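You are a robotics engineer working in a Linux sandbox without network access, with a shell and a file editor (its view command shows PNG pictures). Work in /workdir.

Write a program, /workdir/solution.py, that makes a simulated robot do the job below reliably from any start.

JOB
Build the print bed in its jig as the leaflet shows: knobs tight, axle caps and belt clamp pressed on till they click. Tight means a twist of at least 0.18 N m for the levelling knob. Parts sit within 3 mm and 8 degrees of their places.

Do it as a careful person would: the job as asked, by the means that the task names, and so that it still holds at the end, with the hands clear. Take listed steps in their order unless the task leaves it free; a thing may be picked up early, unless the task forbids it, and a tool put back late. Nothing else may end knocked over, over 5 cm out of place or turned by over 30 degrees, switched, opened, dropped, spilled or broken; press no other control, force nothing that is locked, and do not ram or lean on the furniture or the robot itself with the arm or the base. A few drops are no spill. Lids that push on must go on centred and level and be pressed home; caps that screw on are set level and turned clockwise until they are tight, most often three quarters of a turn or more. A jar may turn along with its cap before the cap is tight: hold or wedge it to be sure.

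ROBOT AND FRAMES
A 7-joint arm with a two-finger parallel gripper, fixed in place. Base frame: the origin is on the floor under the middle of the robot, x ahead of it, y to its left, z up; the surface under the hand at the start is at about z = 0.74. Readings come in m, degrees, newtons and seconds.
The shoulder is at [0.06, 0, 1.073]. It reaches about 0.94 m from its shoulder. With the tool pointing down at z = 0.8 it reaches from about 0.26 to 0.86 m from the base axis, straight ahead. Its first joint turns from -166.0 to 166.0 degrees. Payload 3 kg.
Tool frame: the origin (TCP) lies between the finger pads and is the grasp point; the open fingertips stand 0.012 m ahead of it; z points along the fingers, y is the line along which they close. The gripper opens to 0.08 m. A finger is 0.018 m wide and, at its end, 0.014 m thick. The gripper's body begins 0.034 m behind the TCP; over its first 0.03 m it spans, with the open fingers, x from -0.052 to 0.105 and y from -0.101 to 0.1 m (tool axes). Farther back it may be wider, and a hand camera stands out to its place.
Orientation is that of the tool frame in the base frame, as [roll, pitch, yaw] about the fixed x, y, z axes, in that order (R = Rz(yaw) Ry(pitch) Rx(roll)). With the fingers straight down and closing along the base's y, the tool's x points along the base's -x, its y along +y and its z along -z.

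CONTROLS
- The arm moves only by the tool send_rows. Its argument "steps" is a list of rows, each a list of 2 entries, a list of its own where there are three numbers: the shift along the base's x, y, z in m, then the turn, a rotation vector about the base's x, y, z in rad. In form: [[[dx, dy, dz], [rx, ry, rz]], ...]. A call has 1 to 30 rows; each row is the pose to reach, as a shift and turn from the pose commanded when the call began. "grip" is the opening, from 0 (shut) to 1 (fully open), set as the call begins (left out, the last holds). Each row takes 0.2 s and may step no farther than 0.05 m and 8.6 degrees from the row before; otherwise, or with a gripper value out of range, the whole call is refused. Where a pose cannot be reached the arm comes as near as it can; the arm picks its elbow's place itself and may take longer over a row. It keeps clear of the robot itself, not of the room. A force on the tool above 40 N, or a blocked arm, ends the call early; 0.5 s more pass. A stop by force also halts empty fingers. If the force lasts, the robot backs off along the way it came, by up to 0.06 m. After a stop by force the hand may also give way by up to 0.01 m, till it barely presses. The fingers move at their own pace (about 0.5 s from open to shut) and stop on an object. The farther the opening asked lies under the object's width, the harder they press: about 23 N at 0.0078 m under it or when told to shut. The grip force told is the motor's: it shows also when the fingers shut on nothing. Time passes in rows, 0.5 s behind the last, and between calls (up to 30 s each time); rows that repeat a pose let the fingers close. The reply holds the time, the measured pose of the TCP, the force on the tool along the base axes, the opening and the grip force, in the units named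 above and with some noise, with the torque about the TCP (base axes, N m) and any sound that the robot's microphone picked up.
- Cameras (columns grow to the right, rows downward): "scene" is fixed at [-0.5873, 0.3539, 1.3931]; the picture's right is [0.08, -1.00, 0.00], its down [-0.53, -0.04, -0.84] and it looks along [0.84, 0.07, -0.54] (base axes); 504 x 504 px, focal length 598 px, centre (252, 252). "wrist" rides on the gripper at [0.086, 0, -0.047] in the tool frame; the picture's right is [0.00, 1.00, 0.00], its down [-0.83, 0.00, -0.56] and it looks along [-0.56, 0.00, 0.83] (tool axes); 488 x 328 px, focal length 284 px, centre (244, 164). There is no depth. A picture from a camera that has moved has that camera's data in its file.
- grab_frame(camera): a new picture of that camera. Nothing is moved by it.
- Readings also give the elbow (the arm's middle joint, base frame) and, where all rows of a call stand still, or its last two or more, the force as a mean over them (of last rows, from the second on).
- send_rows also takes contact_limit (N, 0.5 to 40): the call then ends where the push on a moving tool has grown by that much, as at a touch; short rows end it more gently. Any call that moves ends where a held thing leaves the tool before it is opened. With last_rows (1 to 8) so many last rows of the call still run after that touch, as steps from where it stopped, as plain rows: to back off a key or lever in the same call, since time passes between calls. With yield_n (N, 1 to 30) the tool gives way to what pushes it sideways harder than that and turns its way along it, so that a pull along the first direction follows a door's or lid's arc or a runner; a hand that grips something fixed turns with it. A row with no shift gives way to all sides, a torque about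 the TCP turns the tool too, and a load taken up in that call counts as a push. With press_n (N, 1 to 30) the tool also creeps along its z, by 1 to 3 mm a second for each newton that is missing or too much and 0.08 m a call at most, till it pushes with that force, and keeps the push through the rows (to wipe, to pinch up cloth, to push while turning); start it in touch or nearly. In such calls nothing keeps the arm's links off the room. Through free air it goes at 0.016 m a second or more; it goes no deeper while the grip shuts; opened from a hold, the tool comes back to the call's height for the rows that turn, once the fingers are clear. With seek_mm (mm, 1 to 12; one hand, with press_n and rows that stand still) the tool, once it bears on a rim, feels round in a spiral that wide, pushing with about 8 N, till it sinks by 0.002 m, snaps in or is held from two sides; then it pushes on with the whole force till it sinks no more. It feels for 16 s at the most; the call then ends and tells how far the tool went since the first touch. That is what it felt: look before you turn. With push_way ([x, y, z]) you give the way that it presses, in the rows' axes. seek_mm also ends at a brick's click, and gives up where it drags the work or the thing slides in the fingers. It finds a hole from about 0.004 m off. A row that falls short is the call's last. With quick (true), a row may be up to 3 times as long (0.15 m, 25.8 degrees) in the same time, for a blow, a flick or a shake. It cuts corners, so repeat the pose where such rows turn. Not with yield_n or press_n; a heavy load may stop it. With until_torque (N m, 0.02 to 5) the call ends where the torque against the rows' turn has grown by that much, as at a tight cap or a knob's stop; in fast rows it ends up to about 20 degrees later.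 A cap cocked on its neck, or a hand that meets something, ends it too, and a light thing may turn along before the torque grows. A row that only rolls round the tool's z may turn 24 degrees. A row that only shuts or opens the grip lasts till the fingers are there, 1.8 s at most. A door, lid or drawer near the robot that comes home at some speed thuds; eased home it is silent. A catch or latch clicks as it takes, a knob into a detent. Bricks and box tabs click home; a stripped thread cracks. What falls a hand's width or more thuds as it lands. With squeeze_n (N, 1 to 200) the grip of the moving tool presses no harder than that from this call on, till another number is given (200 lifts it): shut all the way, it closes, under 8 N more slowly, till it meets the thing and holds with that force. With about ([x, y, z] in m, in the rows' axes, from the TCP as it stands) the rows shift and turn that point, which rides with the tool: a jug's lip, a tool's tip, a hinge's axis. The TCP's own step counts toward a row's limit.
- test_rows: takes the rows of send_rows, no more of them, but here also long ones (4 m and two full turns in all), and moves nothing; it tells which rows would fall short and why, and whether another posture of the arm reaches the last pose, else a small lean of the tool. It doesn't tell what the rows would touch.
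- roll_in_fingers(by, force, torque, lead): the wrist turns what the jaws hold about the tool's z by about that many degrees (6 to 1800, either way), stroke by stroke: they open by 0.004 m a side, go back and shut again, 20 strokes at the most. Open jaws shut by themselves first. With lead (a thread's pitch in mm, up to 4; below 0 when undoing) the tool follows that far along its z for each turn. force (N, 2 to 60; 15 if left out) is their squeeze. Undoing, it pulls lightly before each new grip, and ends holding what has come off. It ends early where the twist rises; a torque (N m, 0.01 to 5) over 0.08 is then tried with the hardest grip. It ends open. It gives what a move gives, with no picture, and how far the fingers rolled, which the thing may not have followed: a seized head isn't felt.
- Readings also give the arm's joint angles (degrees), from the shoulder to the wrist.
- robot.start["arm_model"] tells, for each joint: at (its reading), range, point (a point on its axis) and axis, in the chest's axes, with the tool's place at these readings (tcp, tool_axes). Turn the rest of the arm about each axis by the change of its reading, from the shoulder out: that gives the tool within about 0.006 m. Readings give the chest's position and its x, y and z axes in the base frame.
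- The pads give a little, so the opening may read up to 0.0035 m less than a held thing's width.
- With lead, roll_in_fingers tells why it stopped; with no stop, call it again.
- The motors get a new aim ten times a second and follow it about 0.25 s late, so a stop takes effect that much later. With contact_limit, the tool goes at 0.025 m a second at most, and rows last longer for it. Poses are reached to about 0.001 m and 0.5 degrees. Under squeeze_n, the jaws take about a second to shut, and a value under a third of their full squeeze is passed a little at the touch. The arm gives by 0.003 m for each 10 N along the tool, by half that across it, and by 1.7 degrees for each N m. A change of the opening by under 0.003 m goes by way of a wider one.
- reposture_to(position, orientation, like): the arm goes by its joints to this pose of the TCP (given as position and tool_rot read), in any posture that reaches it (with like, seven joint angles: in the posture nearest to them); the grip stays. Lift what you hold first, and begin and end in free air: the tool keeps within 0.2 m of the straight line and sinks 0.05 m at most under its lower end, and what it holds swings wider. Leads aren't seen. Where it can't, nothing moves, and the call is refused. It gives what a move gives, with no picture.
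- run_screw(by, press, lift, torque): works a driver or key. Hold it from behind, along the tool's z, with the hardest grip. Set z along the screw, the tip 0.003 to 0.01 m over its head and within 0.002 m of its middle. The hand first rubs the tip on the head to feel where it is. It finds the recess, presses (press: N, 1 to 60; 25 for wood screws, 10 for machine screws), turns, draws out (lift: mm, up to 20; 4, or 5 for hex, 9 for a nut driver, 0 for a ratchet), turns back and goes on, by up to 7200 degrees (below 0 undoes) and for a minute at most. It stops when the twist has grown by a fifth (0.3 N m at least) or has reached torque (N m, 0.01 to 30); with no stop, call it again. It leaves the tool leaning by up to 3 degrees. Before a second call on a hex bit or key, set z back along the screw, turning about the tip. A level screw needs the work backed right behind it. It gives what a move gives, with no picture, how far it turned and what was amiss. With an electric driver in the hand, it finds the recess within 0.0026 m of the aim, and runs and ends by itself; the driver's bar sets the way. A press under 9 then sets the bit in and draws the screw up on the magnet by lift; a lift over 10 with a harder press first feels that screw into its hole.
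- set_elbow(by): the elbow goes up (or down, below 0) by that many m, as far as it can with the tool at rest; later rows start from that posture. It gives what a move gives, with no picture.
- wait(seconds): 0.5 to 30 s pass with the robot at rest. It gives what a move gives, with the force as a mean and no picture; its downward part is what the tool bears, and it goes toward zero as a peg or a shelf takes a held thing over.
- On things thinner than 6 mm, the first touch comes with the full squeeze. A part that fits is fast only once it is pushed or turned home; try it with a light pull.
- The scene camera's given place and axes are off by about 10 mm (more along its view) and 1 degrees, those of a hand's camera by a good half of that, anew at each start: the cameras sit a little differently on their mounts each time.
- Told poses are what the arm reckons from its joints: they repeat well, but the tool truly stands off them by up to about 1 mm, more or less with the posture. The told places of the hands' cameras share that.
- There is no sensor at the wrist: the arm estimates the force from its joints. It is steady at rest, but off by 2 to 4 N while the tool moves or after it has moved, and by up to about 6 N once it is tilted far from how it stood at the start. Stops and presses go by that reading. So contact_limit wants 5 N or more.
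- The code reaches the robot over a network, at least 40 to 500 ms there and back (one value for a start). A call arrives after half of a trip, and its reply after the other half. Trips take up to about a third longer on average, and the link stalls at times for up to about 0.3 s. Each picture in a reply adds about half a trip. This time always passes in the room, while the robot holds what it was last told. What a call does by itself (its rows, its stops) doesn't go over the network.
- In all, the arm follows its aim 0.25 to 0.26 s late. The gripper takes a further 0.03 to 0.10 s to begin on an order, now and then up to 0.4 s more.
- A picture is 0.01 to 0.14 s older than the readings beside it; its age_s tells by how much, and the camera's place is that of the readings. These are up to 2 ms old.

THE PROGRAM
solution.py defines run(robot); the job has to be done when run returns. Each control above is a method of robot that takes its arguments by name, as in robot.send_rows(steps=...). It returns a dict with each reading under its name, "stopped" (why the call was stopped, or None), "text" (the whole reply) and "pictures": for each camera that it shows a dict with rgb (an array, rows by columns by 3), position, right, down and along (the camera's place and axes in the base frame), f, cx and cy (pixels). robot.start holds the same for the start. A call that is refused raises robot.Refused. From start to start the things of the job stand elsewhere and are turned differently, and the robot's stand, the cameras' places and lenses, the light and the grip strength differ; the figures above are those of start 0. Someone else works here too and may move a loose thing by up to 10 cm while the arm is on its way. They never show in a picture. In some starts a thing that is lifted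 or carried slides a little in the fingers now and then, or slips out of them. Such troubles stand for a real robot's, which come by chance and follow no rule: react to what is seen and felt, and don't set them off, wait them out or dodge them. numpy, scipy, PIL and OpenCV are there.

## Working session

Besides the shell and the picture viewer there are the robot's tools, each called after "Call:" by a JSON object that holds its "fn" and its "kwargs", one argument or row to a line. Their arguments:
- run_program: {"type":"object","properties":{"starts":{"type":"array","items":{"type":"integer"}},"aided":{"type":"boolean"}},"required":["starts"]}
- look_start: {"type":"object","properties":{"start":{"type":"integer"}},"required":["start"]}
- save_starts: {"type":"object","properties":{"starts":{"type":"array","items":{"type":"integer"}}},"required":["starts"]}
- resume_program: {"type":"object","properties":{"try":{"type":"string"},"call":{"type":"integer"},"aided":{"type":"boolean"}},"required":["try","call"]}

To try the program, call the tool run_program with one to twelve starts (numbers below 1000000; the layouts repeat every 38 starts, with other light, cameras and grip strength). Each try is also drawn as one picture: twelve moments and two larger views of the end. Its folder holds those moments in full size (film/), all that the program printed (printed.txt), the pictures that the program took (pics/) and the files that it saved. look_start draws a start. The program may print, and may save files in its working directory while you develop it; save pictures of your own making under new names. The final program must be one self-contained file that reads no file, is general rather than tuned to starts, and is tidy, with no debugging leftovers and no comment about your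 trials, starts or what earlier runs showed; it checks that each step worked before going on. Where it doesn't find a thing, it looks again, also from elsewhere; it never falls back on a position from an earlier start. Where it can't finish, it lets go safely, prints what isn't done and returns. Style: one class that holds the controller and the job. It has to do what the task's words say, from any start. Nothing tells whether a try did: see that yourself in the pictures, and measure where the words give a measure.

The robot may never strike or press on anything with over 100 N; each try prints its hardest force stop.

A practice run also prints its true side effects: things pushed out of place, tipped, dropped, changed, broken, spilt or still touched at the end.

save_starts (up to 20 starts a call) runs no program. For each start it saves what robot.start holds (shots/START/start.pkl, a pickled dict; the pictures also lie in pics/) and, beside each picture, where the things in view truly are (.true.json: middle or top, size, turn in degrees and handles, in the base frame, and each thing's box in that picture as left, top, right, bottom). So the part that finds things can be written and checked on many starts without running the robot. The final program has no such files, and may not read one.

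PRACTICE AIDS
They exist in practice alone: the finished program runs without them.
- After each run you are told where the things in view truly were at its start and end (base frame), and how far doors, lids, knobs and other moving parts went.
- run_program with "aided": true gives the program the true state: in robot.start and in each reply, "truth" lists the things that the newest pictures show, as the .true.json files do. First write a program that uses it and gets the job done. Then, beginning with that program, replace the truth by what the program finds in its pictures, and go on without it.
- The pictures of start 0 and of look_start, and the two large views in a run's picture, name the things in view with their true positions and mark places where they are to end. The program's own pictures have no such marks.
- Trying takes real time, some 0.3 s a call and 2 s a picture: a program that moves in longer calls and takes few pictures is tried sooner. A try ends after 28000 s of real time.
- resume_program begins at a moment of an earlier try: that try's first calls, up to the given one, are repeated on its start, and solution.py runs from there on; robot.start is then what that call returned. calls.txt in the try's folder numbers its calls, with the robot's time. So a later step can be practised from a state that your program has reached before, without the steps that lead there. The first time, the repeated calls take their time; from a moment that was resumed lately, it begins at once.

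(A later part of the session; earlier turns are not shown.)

View /workdir/runs/003_start2/pics/000_scene.png

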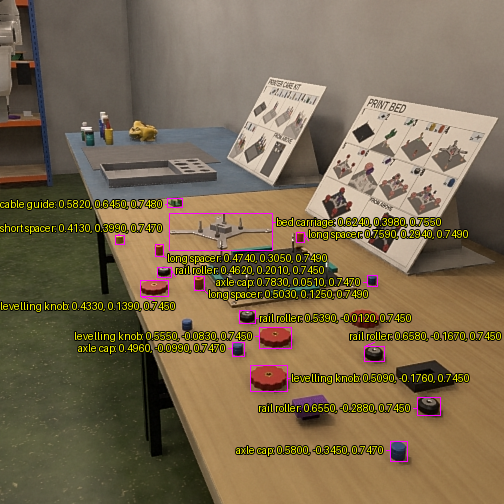

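```bash
cd /workdir; cat > util.py <<'EOF'
import json, pickle, glob, numpy as np, cv2
from PIL import Image
def load(path):
    path=path.replace('.png','').replace('.json','')
    j=json.load(open(path+'.json'))
    p={k:(np.array(v,float) if isinstance(v,list) else v) for k,v in j.items()}
    p['rgb']=np.array(Image.open(path+'.png').convert('RGB'))
    return p
def ray(p,u,v): return p['along']+p['right']*(u-p['cx'])/p['f']+p['down']*(v-p['cy'])/p['f']
def hit(p,u,v,z):
    d=ray(p,u,v); return p['position']+d*(z-p['position'][2])/d[2]
def proj(p,X):
    d=np.asarray(X,float)-p['position']; z=d@p['along']
    return np.stack([p['cx']+p['f']*(d@p['right'])/z,p['cy']+p['f']*(d@p['down'])/z],-1)
def start(s): return pickle.load(open(f'/workdir/shots/{s}/start.pkl','rb'))
def truth(s): return json.load(open(f'/workdir/shots/{s}/pics/000_scene.true.json'))['things']
def sheet(ims,cols,name,scale=1,labels=None):
    ims=[cv2.resize(i,None,fx=scale,fy=scale,interpolation=cv2.INTER_CUBIC) if scale!=1 else i.copy() for i in ims]
    if labels:
        for i,l in zip(ims,labels): cv2.putText(i,str(l),(4,16),0,0.55,(255,255,0),2)
    h=max(i.shape[0] for i in ims); w=max(i.shape[1] for i in ims)
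    rows=(len(ims)+cols-1)//cols
    out=np.zeros((rows*h,cols*w,3),np.uint8)
    for k,i in enumerate(ims):
        if i.ndim==2: i=np.dstack([i]*3)
        out[k//cols*h:k//cols*h+i.shape[0],k%cols*w:k%cols*w+i.shape[1]]=i
    Image.fromarray(out).save('/workdir/v/'+name+'.png')
EOF
python3 -c "
from util import *
p=start(0)['pictures']['scene']
for uv in [(257,273),(45,286),(222,215),(181,268),(252,323),(335,276),(364,201),(320,195),(257,210)]: print(uv,hit(p,*uv,0.745).round(3))
for t in truth(0): 
    b=t['box']; print(t['name'],proj(p,t['centre']).round(1),(b[0]+b[2])/2,(b[1]+b[3])/2)
"
```

```text
(257, 273) [0.357 0.422 0.745]
(45, 286) [0.282 0.811 0.745]
(222, 215) [0.579 0.518 0.745]
(181, 268) [0.361 0.571 0.745]
(252, 323) [0.206 0.419 0.745]
(335, 276) [0.359 0.274 0.745]
(364, 201) [0.674 0.195 0.745]
(320, 195) [0.696 0.298 0.745]
(257, 210) [0.609 0.441 0.745]
cable guide [ 81.6 399.4] 78.5 396.0
long spacer [367.7 311. ] 360.0 307.5
long spacer [265.6 369.3] 259.0 365.5
long spacer [333.9 326. ] 326.0 322.5
short spacer [227.5 363.5] 221.5 360.0
bed carriage [167.5 325.9] 165.0 332.5
rail roller [296.1 188.3] 289.0 185.5
rail roller [312.8 220.4] 305.5 217.5
rail roller [317.8 338.3] 310.5 334.5
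rail roller [338.8 258.7] 331.0 256.0
levelling knob [443.  265.3] 433.5 262.0
axle cap [351.  193.3] 343.5 191.0
levelling knob [385.8 266.6] 377.5 264.0
axle cap [393.6 222.2] 385.0 220.0
levelling knob [374. 243.] 366.0 240.5
axle cap [363.3 274.5] 355.5 272.0
```

```bash
cd /workdir; cat > solution.py <<'EOF'
import numpy as np
from scipy.spatial.transform import Rotation as Rot
CAM=np.array([0.086,0,-0.047])
def down(yaw,pitch=0):
    # yaw: heading of the camera's view (tool -x); pitch>0 leans the fingers back so the camera looks more steeply
    return Rot.from_euler('z',yaw,degrees=True)*Rot.from_euler('y',pitch,degrees=True)*Rot.from_euler('xyz',[180,0,180],degrees=True)
class A:
    def __init__(s,r): s.r=r; s.s=r.start
    def pose(s): return np.array(s.s['position']),Rot.from_euler('xyz',s.s['tool_rot'],degrees=True)
    def go(s,p,R,**k):
        for _ in range(5):
            p0,R0=s.pose(); d=np.array(p)-p0; w=(R*R0.inv()).as_rotvec()
            n=max(1,int(np.ceil(max(np.linalg.norm(d)/0.04,np.linalg.norm(w)/0.14))))
            rows=[[(d*i/n).tolist(),(w*i/n).tolist()] for i in range(1,min(n,30)+1)]
            s.s=s.r.send_rows(steps=rows,**k)
            if n<=30: break
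        print(np.round(p,3),s.s['position'],s.s['tool_rot'],s.s['stopped'],s.s['joint angles'],list(s.s.get('pictures',{})),s.s['time_s'])
    def look(s,target,dist,yaw,pitch):
        R=down(yaw,pitch)
        al=R.apply([-0.56,0,0.83]); c=np.array(target)-al*dist
        s.go(c-R.apply(CAM),R)
        return s.r.grab_frame(camera='wrist')
def run(robot):
    a=A(robot)
    r=a.look([0.357,0.422,0.745],0.28,45,34)
    print(r['text'],r.keys())
    print(a.s['text'])
    a.look([0.357,0.422,0.745],0.22,45,0)
    a.look([0.34,0.53,0.745],0.15,45,10)
    a.look([0.174,0.558,0.745],0.2,75,34)
    a.look([0.174,0.558,0.745],0.17,75,0)
    a.look([0.008,0.651,0.745],0.13,95,0)
    a.look([0.008,0.651,0.745],0.13,20,0)
    a.go([0.2,0.5,1.0],down(45))
    for t in ([0.46,0.70,0.85],[0.40,0.77,0.88],[0.53,0.64,0.88],[0.52,0.62,0.80],[0.39,0.75,0.80]):
        a.look(t,0.3 if t[0]==0.46 else 0.2,45,-25)
    a.go([0.4,0.4,1.0],down(45))
    a.look([0.675,0.29,0.745],0.14,20,0)
    a.look([0.66,0.195,0.745],0.14,20,0)
    a.look([0.41,0.22,0.745],0.14,30,0)
EOF
```

```text
(no output)
```

Call:
{"fn": "run_program", "kwargs": {
  "starts": [0],
  "aided": true
}}

```text
start 0: the program ran to its end; ended at 39 s after 32 calls; force stops 0; side effects: none; picture: runs/004_start0/film.png
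truly, at the start (base frame, m): cable guide middle [0.008, 0.651, 0.748], turned -173.0 degrees; long spacer middle [0.25, 0.221, 0.749], turned 15.0 degrees; long spacer middle [0.091, 0.389, 0.749], turned 160.0 degrees; long spacer middle [0.204, 0.281, 0.749], turned 150.0 degrees; short spacer middle [0.101, 0.449, 0.747], turned 71.0 degrees; bed carriage middle [0.174, 0.558, 0.755], turned -149.0 degrees; rail roller middle [0.727, 0.355, 0.745], turned -81.0 degrees; rail roller middle [0.571, 0.315, 0.745], turned 126.0 degrees; rail roller middle [0.175, 0.308, 0.745], turned -128.0 degrees; rail roller middle [0.42, 0.264, 0.745], turned 39.0 degrees; levelling knob middle [0.413, 0.062, 0.745], turned -144.0 degrees; axle cap middle [0.707, 0.224, 0.747], turned 107.0 degrees; levelling knob middle [0.399, 0.174, 0.745], turned 123.0 degrees; axle cap middle [0.574, 0.139, 0.747], turned -55.0 degrees; levelling knob middle [0.486, 0.189, 0.745], turned 58.0 degrees; axle cap middle [0.365, 0.22, 0.747], turned -57.0 degrees
truly, at the end (base frame, m): cable guide middle [0.008, 0.651, 0.748], turned -173.0 degrees; long spacer middle [0.25, 0.221, 0.749], turned 15.0 degrees; long spacer middle [0.091, 0.389, 0.749], turned 160.0 degrees; long spacer middle [0.204, 0.281, 0.749], turned 150.0 degrees; short spacer middle [0.101, 0.449, 0.747], turned 71.0 degrees; bed carriage middle [0.174, 0.558, 0.755], turned -149.0 degrees; rail roller middle [0.727, 0.355, 0.745], turned -81.0 degrees; rail roller middle [0.571, 0.315, 0.745], turned 126.0 degrees; rail roller middle [0.175, 0.308, 0.745], turned -128.0 degrees; rail roller middle [0.42, 0.264, 0.745], turned 39.0 degrees; levelling knob middle [0.413, 0.062, 0.745], turned -144.0 degrees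; levelling knob middle [0.399, 0.174, 0.745], turned 123.0 degrees; axle cap middle [0.574, 0.139, 0.747], turned -55.0 degrees; levelling knob middle [0.486, 0.189, 0.745], turned 58.0 degrees; axle cap middle [0.365, 0.22, 0.747], turned -57.0 degrees; levelling knob middle [0.598, 0.426, 0.745], turned -16.0 degrees
5.2] None [45.3, 31.5, 8.8, 92.0, 0.5, 90.2, 9.2] [] 2.8
taken dict_keys(['stopped', 'text', 'taken', 'truth', 'pictures'])
time_s: 2.8
position: [0.3886, 0.4538, 0.9385]
tool_rot: [-179.9, -33.8, -135.2]
ft_force: [-1.1, 1.1, -1.8]
ft_torque: [-0.17, -0.09, 0.16]
gripper_width: 0.08
grasp_force: 0.1
joint angles: [45.3, 31.5, 8.8, 92.0, 0.5, 90.2, 9.2]
elbow: [0.2159, 0.176, 1.2999]
joints allow a turn about the tool's z of: [120.0, -250.0]
chest position: [0.0, -0.0001, 1.0728]
chest axes: [[1.0, 0.0, 0.0], [0.0, 1.0, 0.0], [0.0, 0.0, 1.0]]
[0.331 0.396 0.881] [0.3311, 0.3964, 0.8811] [-180.0, -0.3, -134.7] None [45.7, 7.9, 9.6, 141.2, -2.5, 31.3, 12.1] [] 4.8
[0.351 0.541 0.821] [0.351, 0.5411, 0.821] [-179.8, -10.0, -134.9] None [52.8, 36.3, 9.1, 104.1, -3.8, 49.8, 18.2] [] 6.6
[0.186 0.601 0.858] [0.1859, 0.6009, 0.8584] [180.0, -33.7, -105.1] None [65.8, 49.3, 16.7, 75.5, -9.4, 90.6, 8.6] [] 8.7
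[0.172 0.549 0.839] [0.1706, 0.5491, 0.8386] [179.9, -0.2, -105.2] None [60.1, 24.8, 17.8, 124.6, -13.5, 32.6, 13.1] [] 11.7
[0.007 0.664 0.806] [0.0068, 0.6638, 0.8056] [-180.0, -0.2, -85.0] None [75.9, 43.7, 20.6, 98.5, -21.4, 41.9, 12.5] [] 13.9
[0.02  0.656 0.806] [0.0209, 0.656, 0.8054] [179.8, 0.2, -160.2] None [87.2, 40.1, 6.7, 101.8, -7.2, 38.3, 78.1] [] 16.9
[0.2 0.5 1. ] [0.1997, 0.4993, 1.0009] [-179.9, 0.1, -134.5] None [65.4, -0.1, 9.0, 129.7, -0.1, 50.4, 29.0] [] 19.5
[0.347 0.587 0.998] [0.3475, 0.5877, 0.9981] [-179.9, 24.6, -134.9] None [64.9, 14.3, -0.8, 119.0, -18.7, 24.6, 34.6] [] 21.2
[0.348 0.718 0.977] [0.3473, 0.7171, 0.9769] [-179.9, 25.1, -135.5] None [68.9, 35.1, 0.3, 89.3, -18.9, 34.0, 38.3] [] 23.2
[0.478 0.588 0.977] [0.4782, 0.5877, 0.9768] [179.8, 25.3, -135.1] None [51.3, 26.1, 3.5, 105.4, -12.8, 24.1, 19.7] [] 25.3
[0.468 0.568 0.897] [0.4674, 0.5685, 0.8971] [-179.9, 25.0, -134.7] None [53.1, 31.0, 0.4, 110.9, -16.1, 13.8, 23.0] [] 26.9
[0.338 0.698 0.897] [0.3386, 0.6977, 0.8965] [-179.7, 24.9, -134.8] None [72.1, 38.8, -4.1, 95.9, -19.4, 23.8, 40.6] [] 28.9
[0.4 0.4 1. ] [0.3992, 0.4, 0.9997] [179.5, 0.2, -135.1] None [46.8, 0.8, 2.8, 128.8, 0.6, 50.1, 4.3] [] 31.8
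[0.682 0.293 0.814] [0.6825, 0.2923, 0.815] [-179.7, -0.3, -160.1] None [32.4, 44.0, -8.3, 93.0, 8.0, 43.9, 0.7] [] 34.3
[0.667 0.198 0.814] [0.667, 0.1977, 0.8138] [180.0, 0.1, -160.1] None [26.3, 36.8, -8.6, 106.7, 8.5, 37.1, -7.3] [] 36.0
[0.417 0.224 0.814] [0.4157, 0.2238, 0.8144] [180.0, 0.4, -150.0] None [39.6, 11.6, -6.5, 152.1, 4.5, 16.0, -1.1] [] 38.4
```

```bash
cd /workdir; ls runs/004_start0 runs/004_start0/pics; cat runs/004_start0/calls.txt | head; python3 -c "
from util import *
fs=sorted(glob.glob('runs/004_start0/pics/*wrist.png'))
print(fs)
ims=[load(f)['rgb'] for f in fs]
sheet(ims[-15:-11],2,'a',1.6)
sheet(ims[-11:-8]+ims[-3:],2,'b',1.5)
sheet(ims[-7:-3],2,'c',1.9)
"
```

```text
runs/004_start0:
calls.txt
film
film.png
pics
printed.txt
solution.py

runs/004_start0/pics:
000_scene.json
000_scene.png
000_wrist.json
000_wrist.png
002_wrist.json
002_wrist.png
004_wrist.json
004_wrist.png
007_wrist.json
007_wrist.png
009_wrist.json
009_wrist.png
012_wrist.json
012_wrist.png
014_wrist.json
014_wrist.png
017_wrist.json
017_wrist.png
020_wrist.json
020_wrist.png
023_wrist.json
023_wrist.png
025_wrist.json
025_wrist.png
027_wrist.json
027_wrist.png
030_wrist.json
030_wrist.png
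034_wrist.json
034_wrist.png
036_wrist.json
036_wrist.png
038_wrist.json
038_wrist.png
1 2.8 s send_rows
2 3.0 s grab_frame
3 4.8 s send_rows
4 5.0 s grab_frame
5 6.6 s send_rows
6 6.8 s grab_frame
7 8.7 s send_rows
8 8.9 s grab_frame
9 11.7 s send_rows
10 11.9 s grab_frame
['runs/004_start0/pics/000_wrist.png', 'runs/004_start0/pics/002_wrist.png', 'runs/004_start0/pics/004_wrist.png', 'runs/004_start0/pics/007_wrist.png', 'runs/004_start0/pics/009_wrist.png', 'runs/004_start0/pics/012_wrist.png', 'runs/004_start0/pics/014_wrist.png', 'runs/004_start0/pics/017_wrist.png', 'runs/004_start0/pics/020_wrist.png', 'runs/004_start0/pics/023_wrist.png', 'runs/004_start0/pics/025_wrist.png', 'runs/004_start0/pics/027_wrist.png', 'runs/004_start0/pics/030_wrist.png', 'runs/004_start0/pics/034_wrist.png', 'runs/004_start0/pics/036_wrist.png', 'runs/004_start0/pics/038_wrist.png']
```

View /workdir/v/a.png

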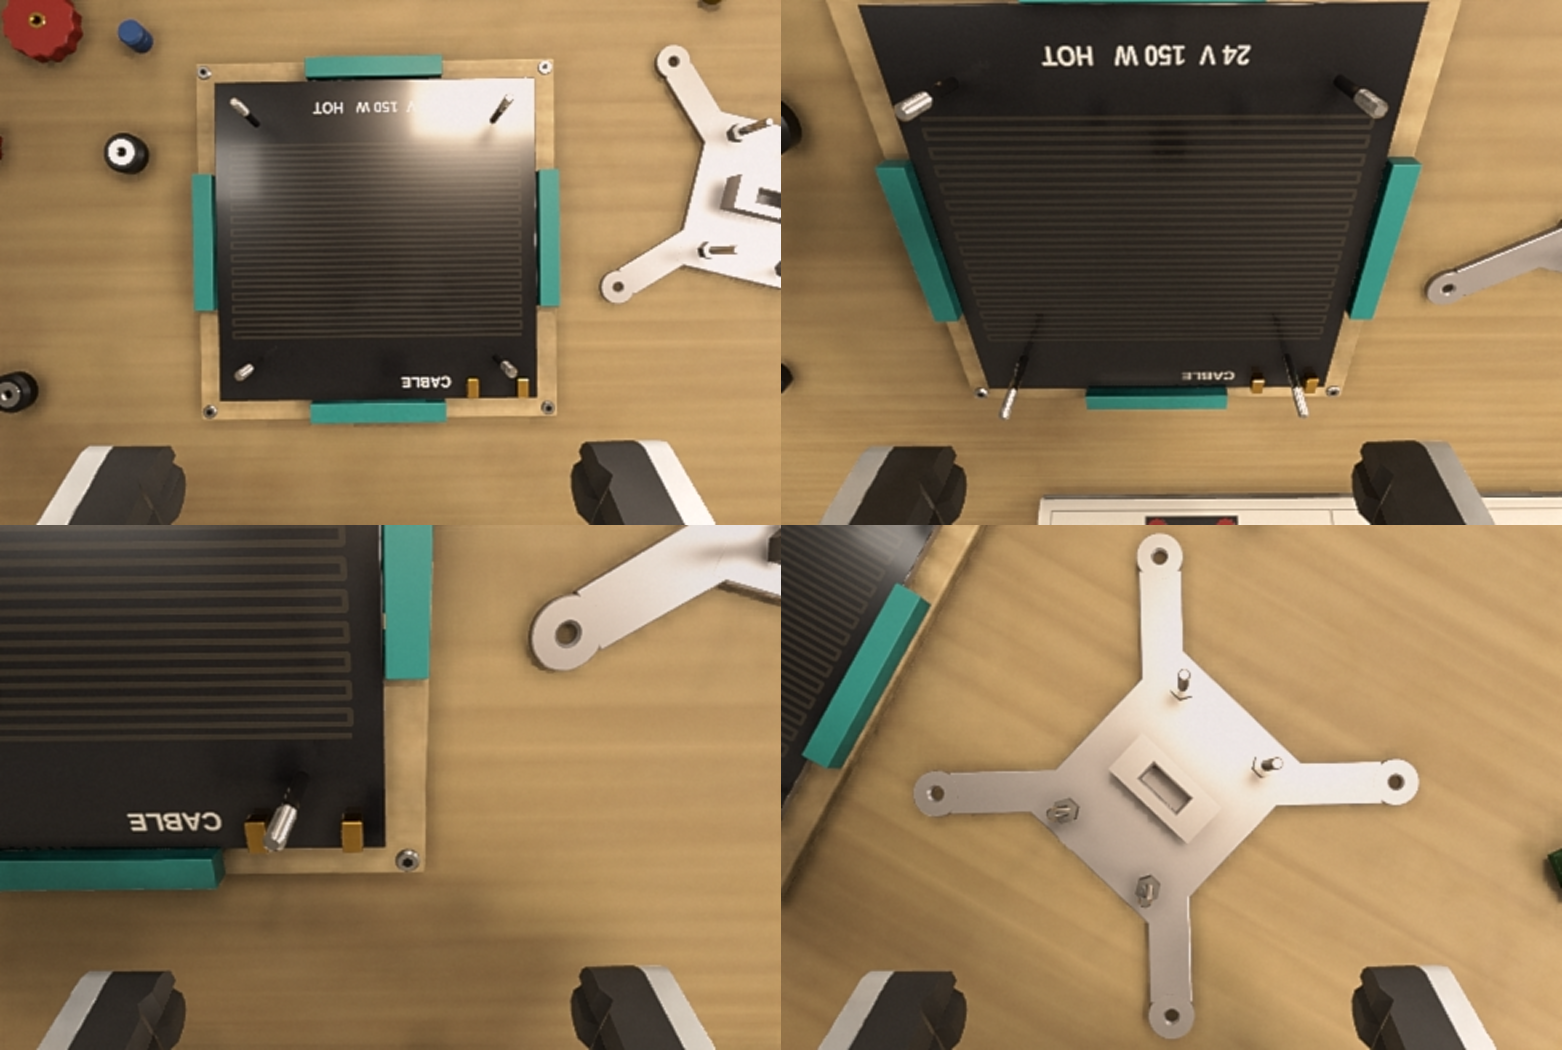

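View /workdir/v/b.png

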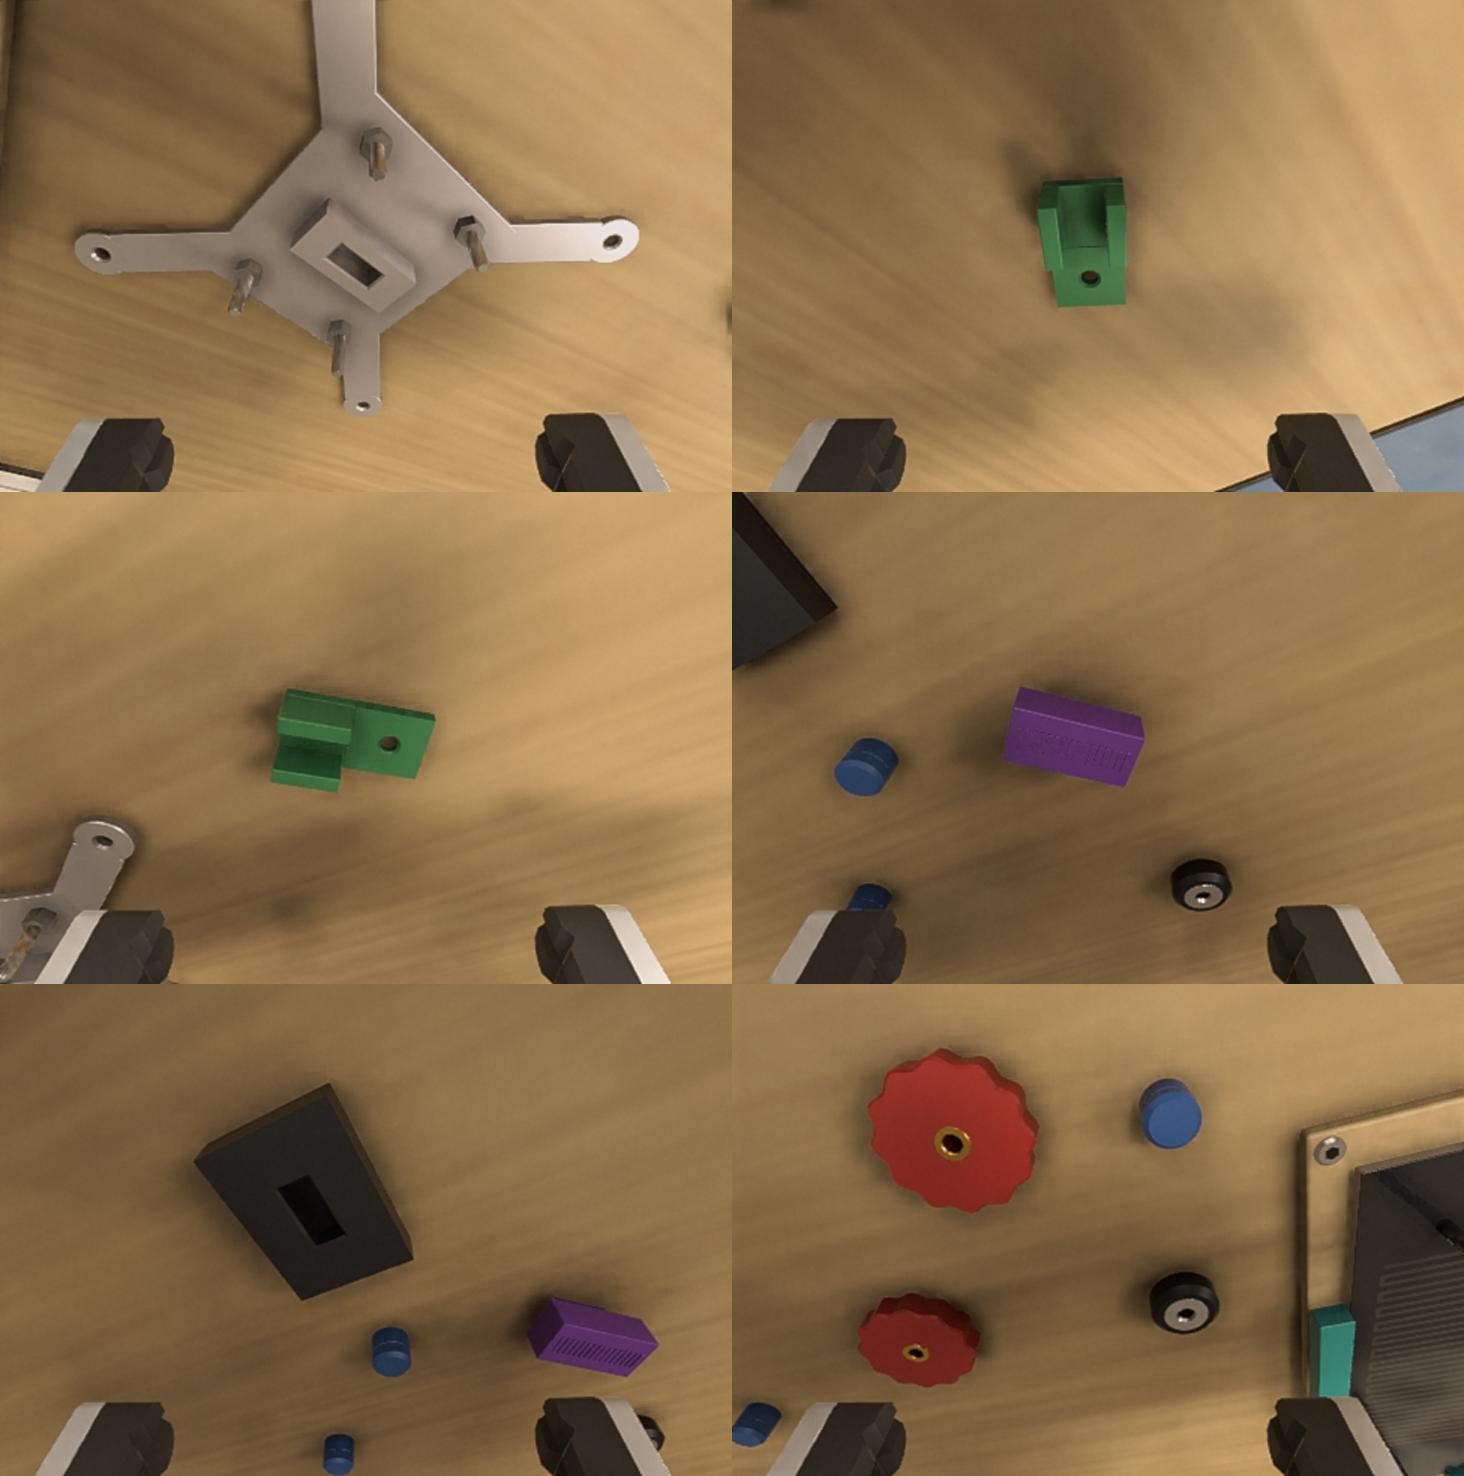

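View /workdir/v/c.png

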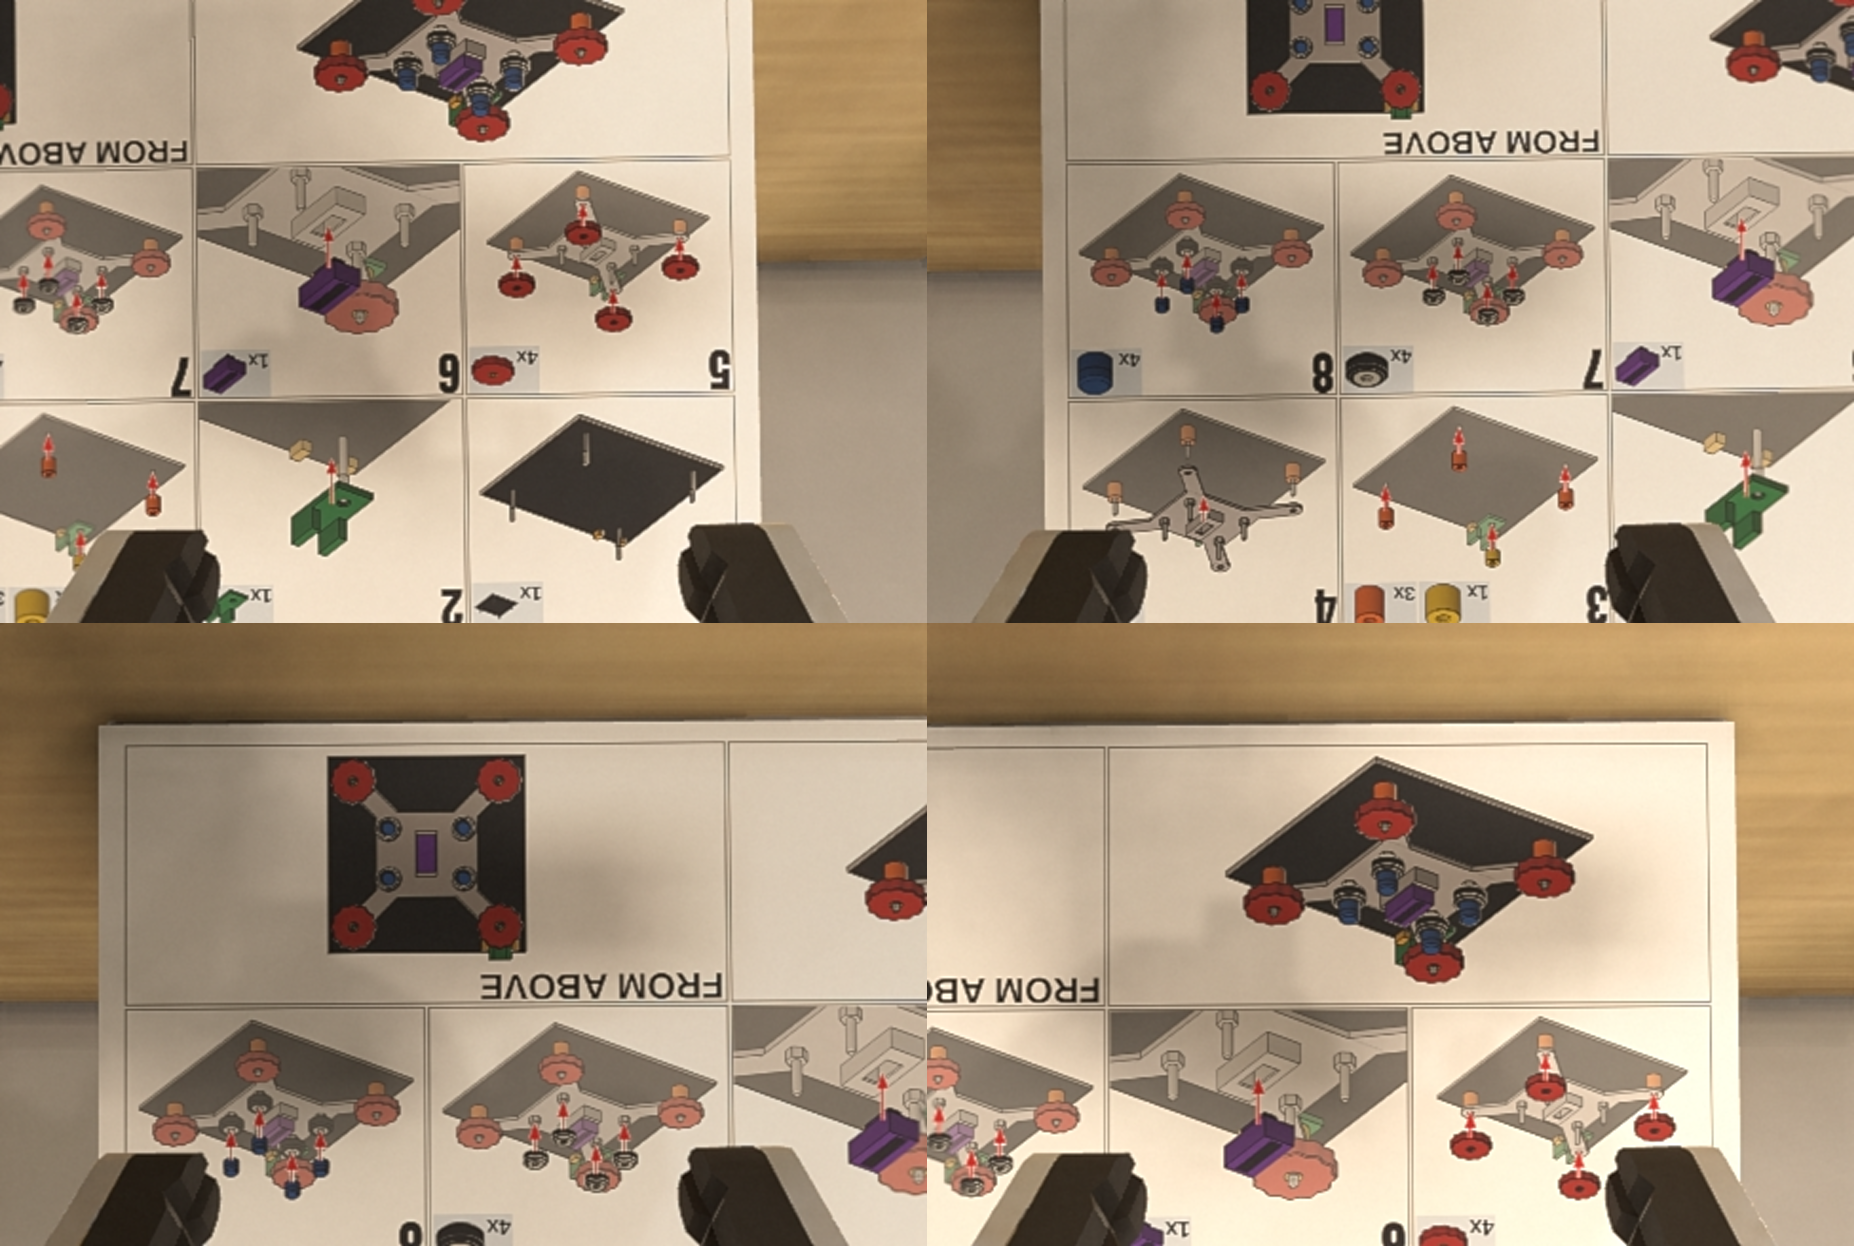

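```bash
cd /workdir; python3 -c "
from util import *
a=load('runs/004_start0/pics/027_wrist.png')['rgb'][55:190,155:295][::-1,::-1]
b=load('runs/004_start0/pics/030_wrist.png')['rgb'][60:195,150:360][::-1,::-1]
c=load('runs/004_start0/pics/023_wrist.png')['rgb'][80:300,100:250][::-1,::-1]
sheet([cv2.resize(a,None,fx=5,fy=5,interpolation=cv2.INTER_CUBIC),cv2.resize(b,None,fx=3.4,fy=3.4,interpolation=cv2.INTER_CUBIC),cv2.resize(c,None,fx=3.1,fy=3.1,interpolation=cv2.INTER_CUBIC)],3,'a',1)
"; cat runs/004_start0/pics/007_wrist.json
```

```text
{"position": [0.2966, 0.4867, 0.8823], "right": [-0.7094, 0.7049, -0.0003], "down": [0.6429, 0.6471, 0.4098], "along": [0.289, 0.2904, -0.9123], "f": 283.8, "cx": 244.0, "cy": 164.0, "age_s": 0.045}
```

View /workdir/v/a.png

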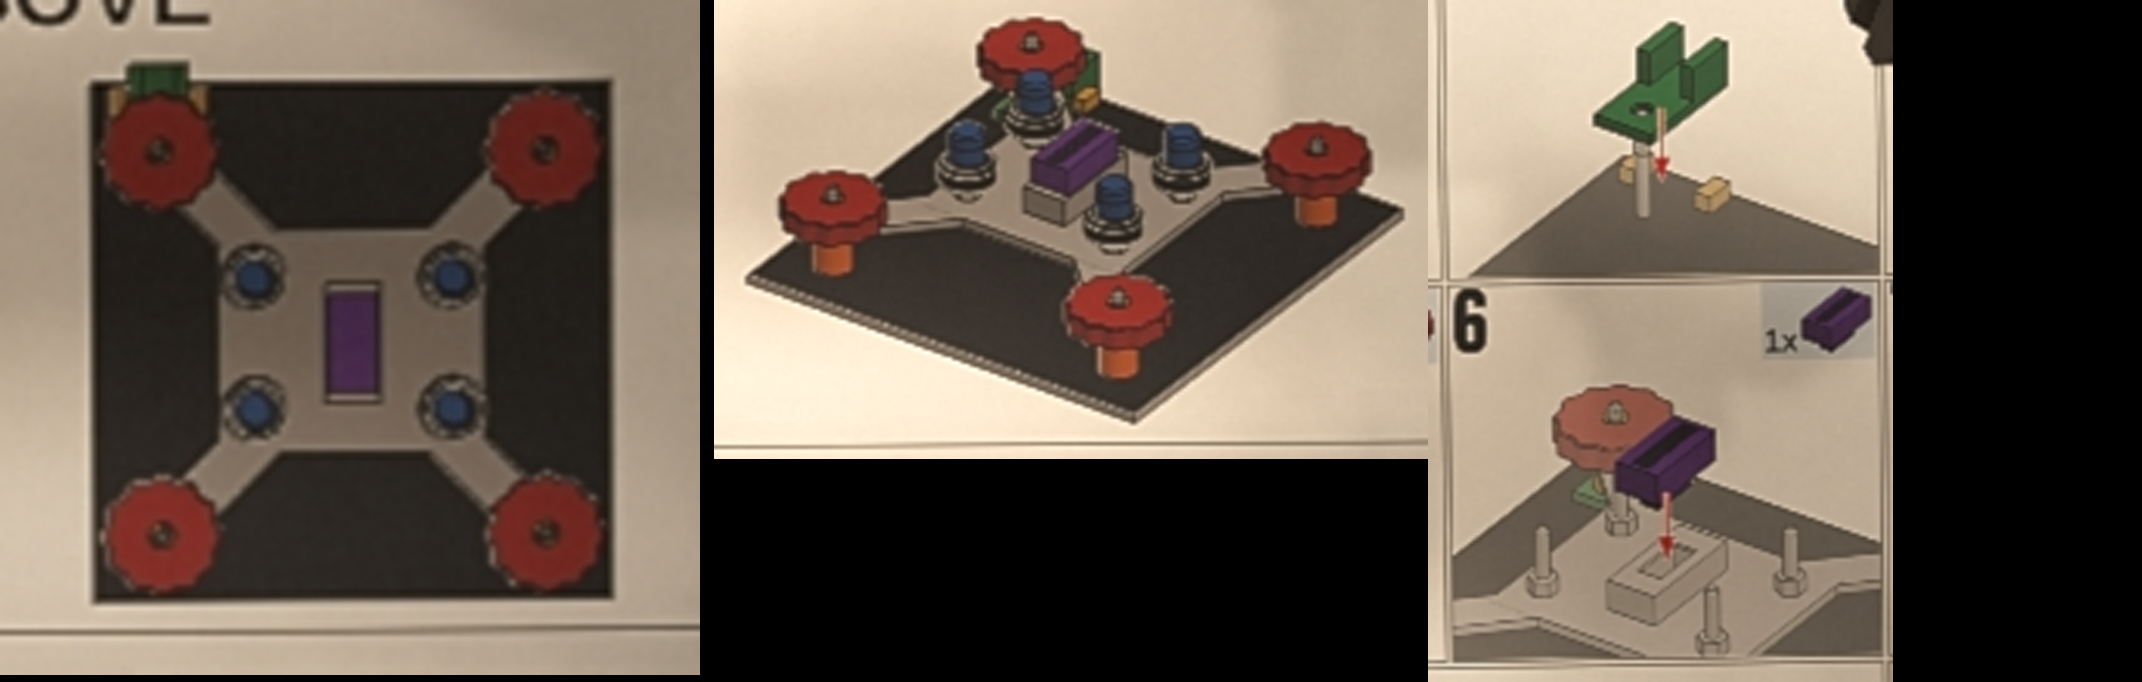

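View /workdir/runs/004_start0/film.png

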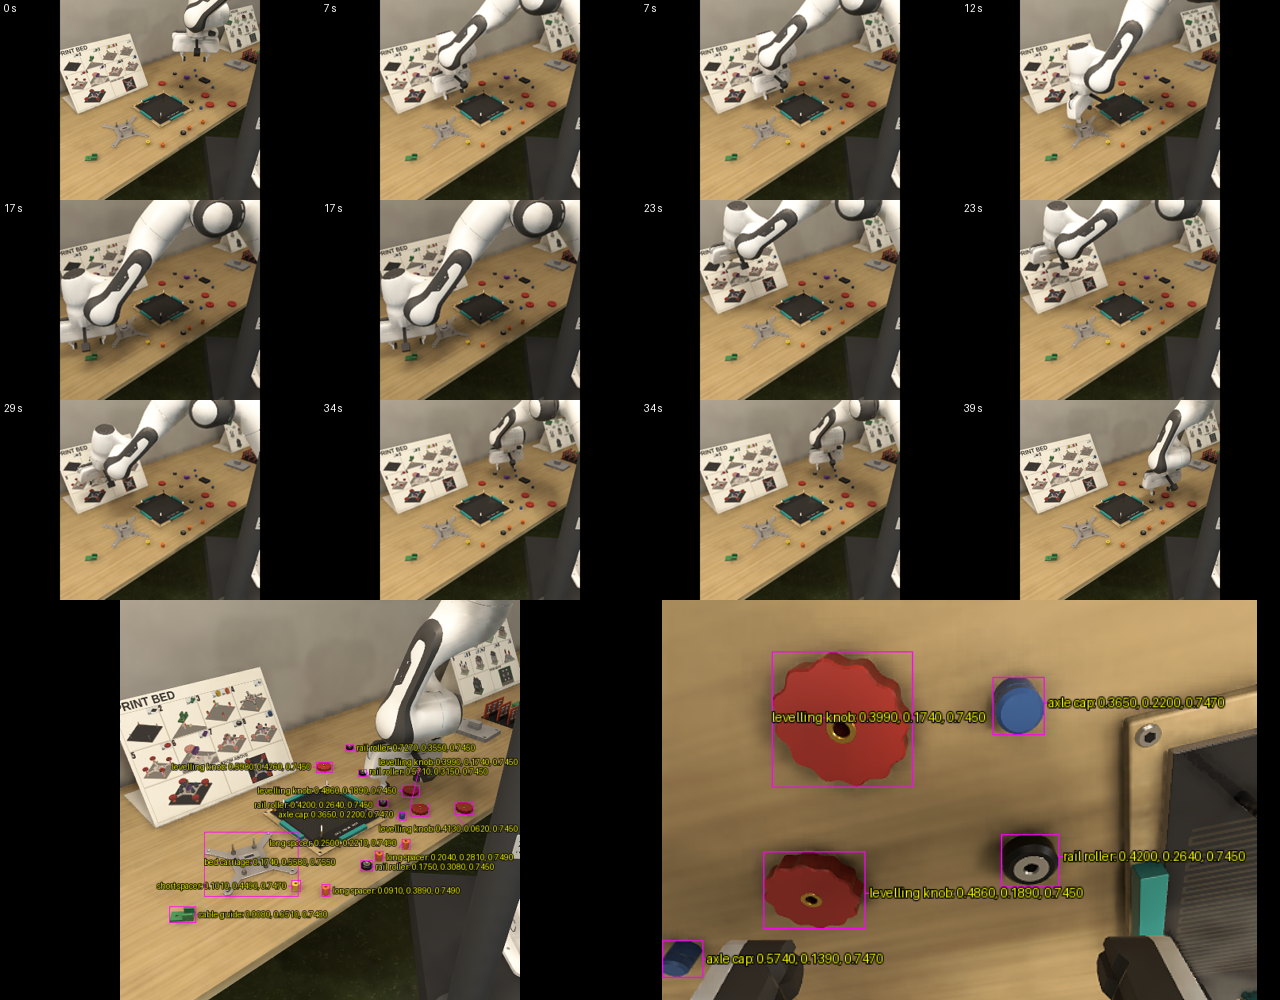

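```bash
cd /workdir; cat > solution.py <<'EOF'
import numpy as np, pickle
from scipy.spatial.transform import Rotation as Rot
CAM=np.array([0.086,0,-0.047])
def down(yaw,pitch=0):
    return Rot.from_euler('z',yaw,degrees=True)*Rot.from_euler('y',pitch,degrees=True)*Rot.from_euler('xyz',[180,0,180],degrees=True)
class A:
    def __init__(s,r): s.r=r; s.s=r.start; s.cp,s.cR=s.pose(); s.log=[]
    def pose(s): return np.array(s.s['position']),Rot.from_euler('xyz',s.s['tool_rot'],degrees=True)
    def rep(s,tag=''):
        p,R=s.pose()
        print(tag,np.round(s.cp,4),'err',np.round((p-s.cp)*1000,1),np.round(np.degrees((R*s.cR.inv()).as_rotvec()),2),s.s['stopped'],s.s['ft_force'],s.s['joint angles'][-1],s.s['time_s'])
    def go(s,p,R,hold=0,**k):
        for _ in range(5):
            p0,R0=s.cp,s.cR; d=np.array(p)-p0; w=(R*R0.inv()).as_rotvec()
            n=max(1,int(np.ceil(max(np.linalg.norm(d)/0.04,np.linalg.norm(w)/0.14))))
            m=min(n,26)
            rows=[[(d*i/n).tolist(),(w*i/n).tolist()] for i in range(1,m+1)]
            rows+=[rows[-1]]*hold
            s.s=s.r.send_rows(steps=rows,**k)
            s.cp=p0+d*m/n; s.cR=Rot.from_rotvec(w*m/n)*R0
            if n==m: break
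        s.rep()
    def look(s,target,dist,yaw,pitch,tag=''):
        R=down(yaw,pitch)
        al=R.apply([-0.56,0,0.83]); c=np.array(target)-al*dist
        s.go(c-R.apply(CAM),R,hold=2)
        r=s.r.grab_frame(camera='wrist')
        s.log.append(dict(tag=tag,pic=r['pictures']['wrist'],pos=s.s['position'],rot=s.s['tool_rot'],q=s.s['joint angles'],truth=r.get('truth')))
        return r
def run(robot):
    a=A(robot)
    B=[0.355,0.425,0.745]
    a.go([0.35,0.42,0.9],down(45))
    for i in range(3):
        a.s=robot.wait(seconds=0.5); a.rep('wait')
    for d in [0.0002,0.0002,0.0002,0.0005,0.001,-0.0002,-0.0005,-0.001]:
        a.go(a.cp+[d,0,0],a.cR)
    for d in [0.2,0.2,0.2,-0.2,-0.2,-0.2]:
        a.go(a.cp,Rot.from_euler('z',d,degrees=True)*a.cR)
    for yaw,pitch,d in [(45,34,.27),(45,0,.25),(0,0,.25),(-45,0,.25),(-45,25,.27),(-90,0,.25),(0,25,.25),(90,20,.25),(135,0,.25),(135,25,.27),(180,0,.25),(90,0,.22),(45,15,.22)]:
        a.look(B,d,yaw,pitch,'bed')
    for yaw,pitch,d in [(45,0,.2),(90,0,.2),(135,0,.2),(135,25,.2),(75,34,.2),(0,15,.2),(-30,0,.2)]:
        a.look([0.174,0.558,0.745],d,yaw,pitch,'car')
    for yaw,pitch,d in [(20,0,.12),(50,25,.12),(90,0,.12),(130,0,.12),(175,0,.12)]:
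        a.look([0.008,0.651,0.745],d,yaw,pitch,'guide')
    for yaw,pitch,d in [(130,0,.12),(90,25,.12),(40,0,.12)]:
        a.look([0.096,0.42,0.745],d,yaw,pitch,'spacer')
    a.go([0.4,0.3,0.9],down(40))
    for yaw,pitch,d in [(30,0,.13),(-30,20,.13),(90,0,.13)]:
        a.look([0.40,0.22,0.745],d,yaw,pitch,'knob')
    for yaw,pitch,d in [(90,0,.12),(30,-15,.12),(30,25,.12),(-20,0,.12),(-60,-15,.12)]:
        a.look([0.677,0.295,0.745],d,yaw,pitch,'clamp')
    pickle.dump(a.log,open('log.pkl','wb'))
    try:
        import os; print(os.getcwd(), os.listdir('.'), os.path.exists('/workdir/util.py'))
    except Exception as e: print(e)
EOF
```

```text
(no output)
```

Call:
{"fn": "run_program", "kwargs": {
  "starts": [0]
}}

```text
start 0: the program ran to its end; ended at 123 s after 91 calls; force stops 0; side effects: none; picture: runs/005_start0/film.png
truly, at the start (base frame, m): cable guide middle [0.008, 0.651, 0.748], turned -173.0 degrees; long spacer middle [0.25, 0.221, 0.749], turned 15.0 degrees; long spacer middle [0.091, 0.389, 0.749], turned 160.0 degrees; long spacer middle [0.204, 0.281, 0.749], turned 150.0 degrees; short spacer middle [0.101, 0.449, 0.747], turned 71.0 degrees; bed carriage middle [0.174, 0.558, 0.755], turned -149.0 degrees; rail roller middle [0.727, 0.355, 0.745], turned -81.0 degrees; rail roller middle [0.571, 0.315, 0.745], turned 126.0 degrees; rail roller middle [0.175, 0.308, 0.745], turned -128.0 degrees; rail roller middle [0.42, 0.264, 0.745], turned 39.0 degrees; levelling knob middle [0.413, 0.062, 0.745], turned -144.0 degrees; axle cap middle [0.707, 0.224, 0.747], turned 107.0 degrees; levelling knob middle [0.399, 0.174, 0.745], turned 123.0 degrees; axle cap middle [0.574, 0.139, 0.747], turned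 -55.0 degrees; levelling knob middle [0.486, 0.189, 0.745], turned 58.0 degrees; axle cap middle [0.365, 0.22, 0.747], turned -57.0 degrees
truly, at the end (base frame, m): cable guide middle [0.008, 0.651, 0.748], turned -173.0 degrees; long spacer middle [0.25, 0.221, 0.749], turned 15.0 degrees; long spacer middle [0.091, 0.389, 0.749], turned 160.0 degrees; long spacer middle [0.204, 0.281, 0.749], turned 150.0 degrees; short spacer middle [0.101, 0.449, 0.747], turned 71.0 degrees; bed carriage middle [0.174, 0.558, 0.755], turned -149.0 degrees; rail roller middle [0.727, 0.355, 0.745], turned -81.0 degrees; rail roller middle [0.571, 0.315, 0.745], turned 126.0 degrees; rail roller middle [0.175, 0.308, 0.745], turned -128.0 degrees; rail roller middle [0.42, 0.264, 0.745], turned 39.0 degrees; levelling knob middle [0.413, 0.062, 0.745], turned -144.0 degrees; axle cap middle [0.707, 0.224, 0.747], turned 107.0 degrees; levelling knob middle [0.399, 0.174, 0.745], turned 123.0 degrees; axle cap middle [0.574, 0.139, 0.747], turned -55.0 degrees; levelling knob middle [0.486, 0.189, 0.745], turned 58.0 degrees; axle cap middle [0.365, 0.22, 0.747], turned -57.0 degrees
0.9] -47.2 52.7
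 [0.3544 0.4244 0.8856] err [-0.1 -0.   0.5] [ 0.   -0.14  0.03] None [0.1, 0.5, 0.1] -5.3 55.3
 [0.1556 0.5396 0.864 ] err [1.4 0.3 0.3] [ 0.14 -0.    0.  ] None [0.7, -0.3, -0.1] 18.6 58.7
 [0.174 0.532 0.864] err [-0.6  0.7  0.7] [ 0.1 -0.   0. ] None [-0.1, -0.1, 0.5] -24.3 62.0
 [0.1924 0.5396 0.864 ] err [-0.3  0.4 -0.1] [-0.14 -0.14 -0.2 ] None [-0.1, 0.0, -0.3] -67.6 64.6
 [0.1551 0.5769 0.8638] err [-0.3 -0.3  0.6] [ 0.21  0.21 -0.1 ] None [-2.1, 0.9, -1.6] -46.8 66.8
 [0.1856 0.6015 0.8582] err [-0.3 -0.1 -0.1] [0.21 0.03 0.24] None [-2.9, 1.2, -1.6] -8.9 69.8
 [0.1797 0.558  0.8667] err [0.  0.2 0. ] [-0.1   0.2  -0.17] None [-0.7, 2.0, -1.0] 44.4 73.2
 [0.1515 0.571  0.864 ] err [0.4 0.5 0.6] [0.1  0.17 0.1 ] None [-0.7, -0.1, -1.7] 84.4 75.7
 [0.0257 0.6574 0.7976] err [-0.4  0.1  0.1] [0.03 0.22 0.1 ] None [-1.5, 0.8, -0.4] 51.7 78.5
 [0.0332 0.6811 0.7847] err [ 0.2  0.  -0.3] [-0.  -0.   0.1] None [-0.6, 1.2, -0.6] 23.2 80.9
 [0.008  0.6698 0.7976] err [ 0.2 -0.3  0.3] [-0.   0.1  0.1] None [0.0, 2.7, 0.0] -9.8 83.5
 [-0.0041  0.6654  0.7976] err [-0.1  0.4  0.2] [-0.02 -0.28  0.  ] None [2.5, 1.0, -1.9] -43.9 85.9
 [-0.0107  0.6526  0.7976] err [0.  0.3 0.6] [-0.01 -0.1  -0.1 ] None [0.7, 0.3, -1.0] -83.0 88.5
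 [0.0839 0.4344 0.7976] err [-0.   0.4  0.3] [0.01 0.14 0.  ] None [1.0, 1.2, -2.1] -56.5 91.1
 [0.096  0.4593 0.7847] err [ 0.2  0.  -0. ] [ 0.1  -0.09  0.04] None [-2.0, 0.7, -3.0] -15.4 93.7
 [0.1104 0.4321 0.7976] err [0.1 0.2 0.2] [0.08 0.06 0.1 ] None [0.7, 1.5, -1.0] 17.7 96.5
 [0.4 0.3 0.9] err [0.3 0.  0.6] [0.01 0.14 0.1 ] None [-0.7, 1.3, -1.6] -2.3 99.6
 [0.4114 0.2266 0.8059] err [-0.1  0.   0.2] [-0.27  0.07 -0.1 ] None [-0.4, 0.7, 0.2] -26.5 101.3
 [0.4288 0.2034 0.7977] err [-0.2  0.3  0.5] [-0.1  -0.17 -0.2 ] None [1.0, 0.2, -0.9] 13.1 104.3
 [0.4    0.2332 0.8059] err [-0.3  0.5  0.2] [ 0.  -0.   0.1] None [0.3, 1.1, 0.6] -77.8 108.9
 [0.677  0.3138 0.7976] err [-0.3  0.2  0.2] [-0.   0.1  0.1] None [-0.3, 0.6, -0.6] -80.2 111.9
 [0.6809 0.2973 0.8007] err [-0.3 -0.1  0.2] [0.2  0.23 0.18] None [0.0, 1.4, -0.6] -38.8 114.9
 [0.711  0.3146 0.7847] err [-2.9 -1.   0.9] [ 1.23 -2.87 -0.04] None [-0.3, 0.5, -0.7] -10.5 117.1
 [0.6947 0.2886 0.7976] err [-2.2 -1.3  1.6] [-1.03 -2.82 -0.  ] None [-0.4, 0.7, -1.3] 18.7 120.0
 [0.6793 0.2911 0.8007] err [-2.3 -1.2  1.5] [-2.6 -1.5  0.1] None [-0.9, 0.6, -0.7] 66.5 122.6
/workdir/runs/005_start0 ['.link', 'solution.py', 'printed.txt', 'pics', 'log.pkl'] True
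```

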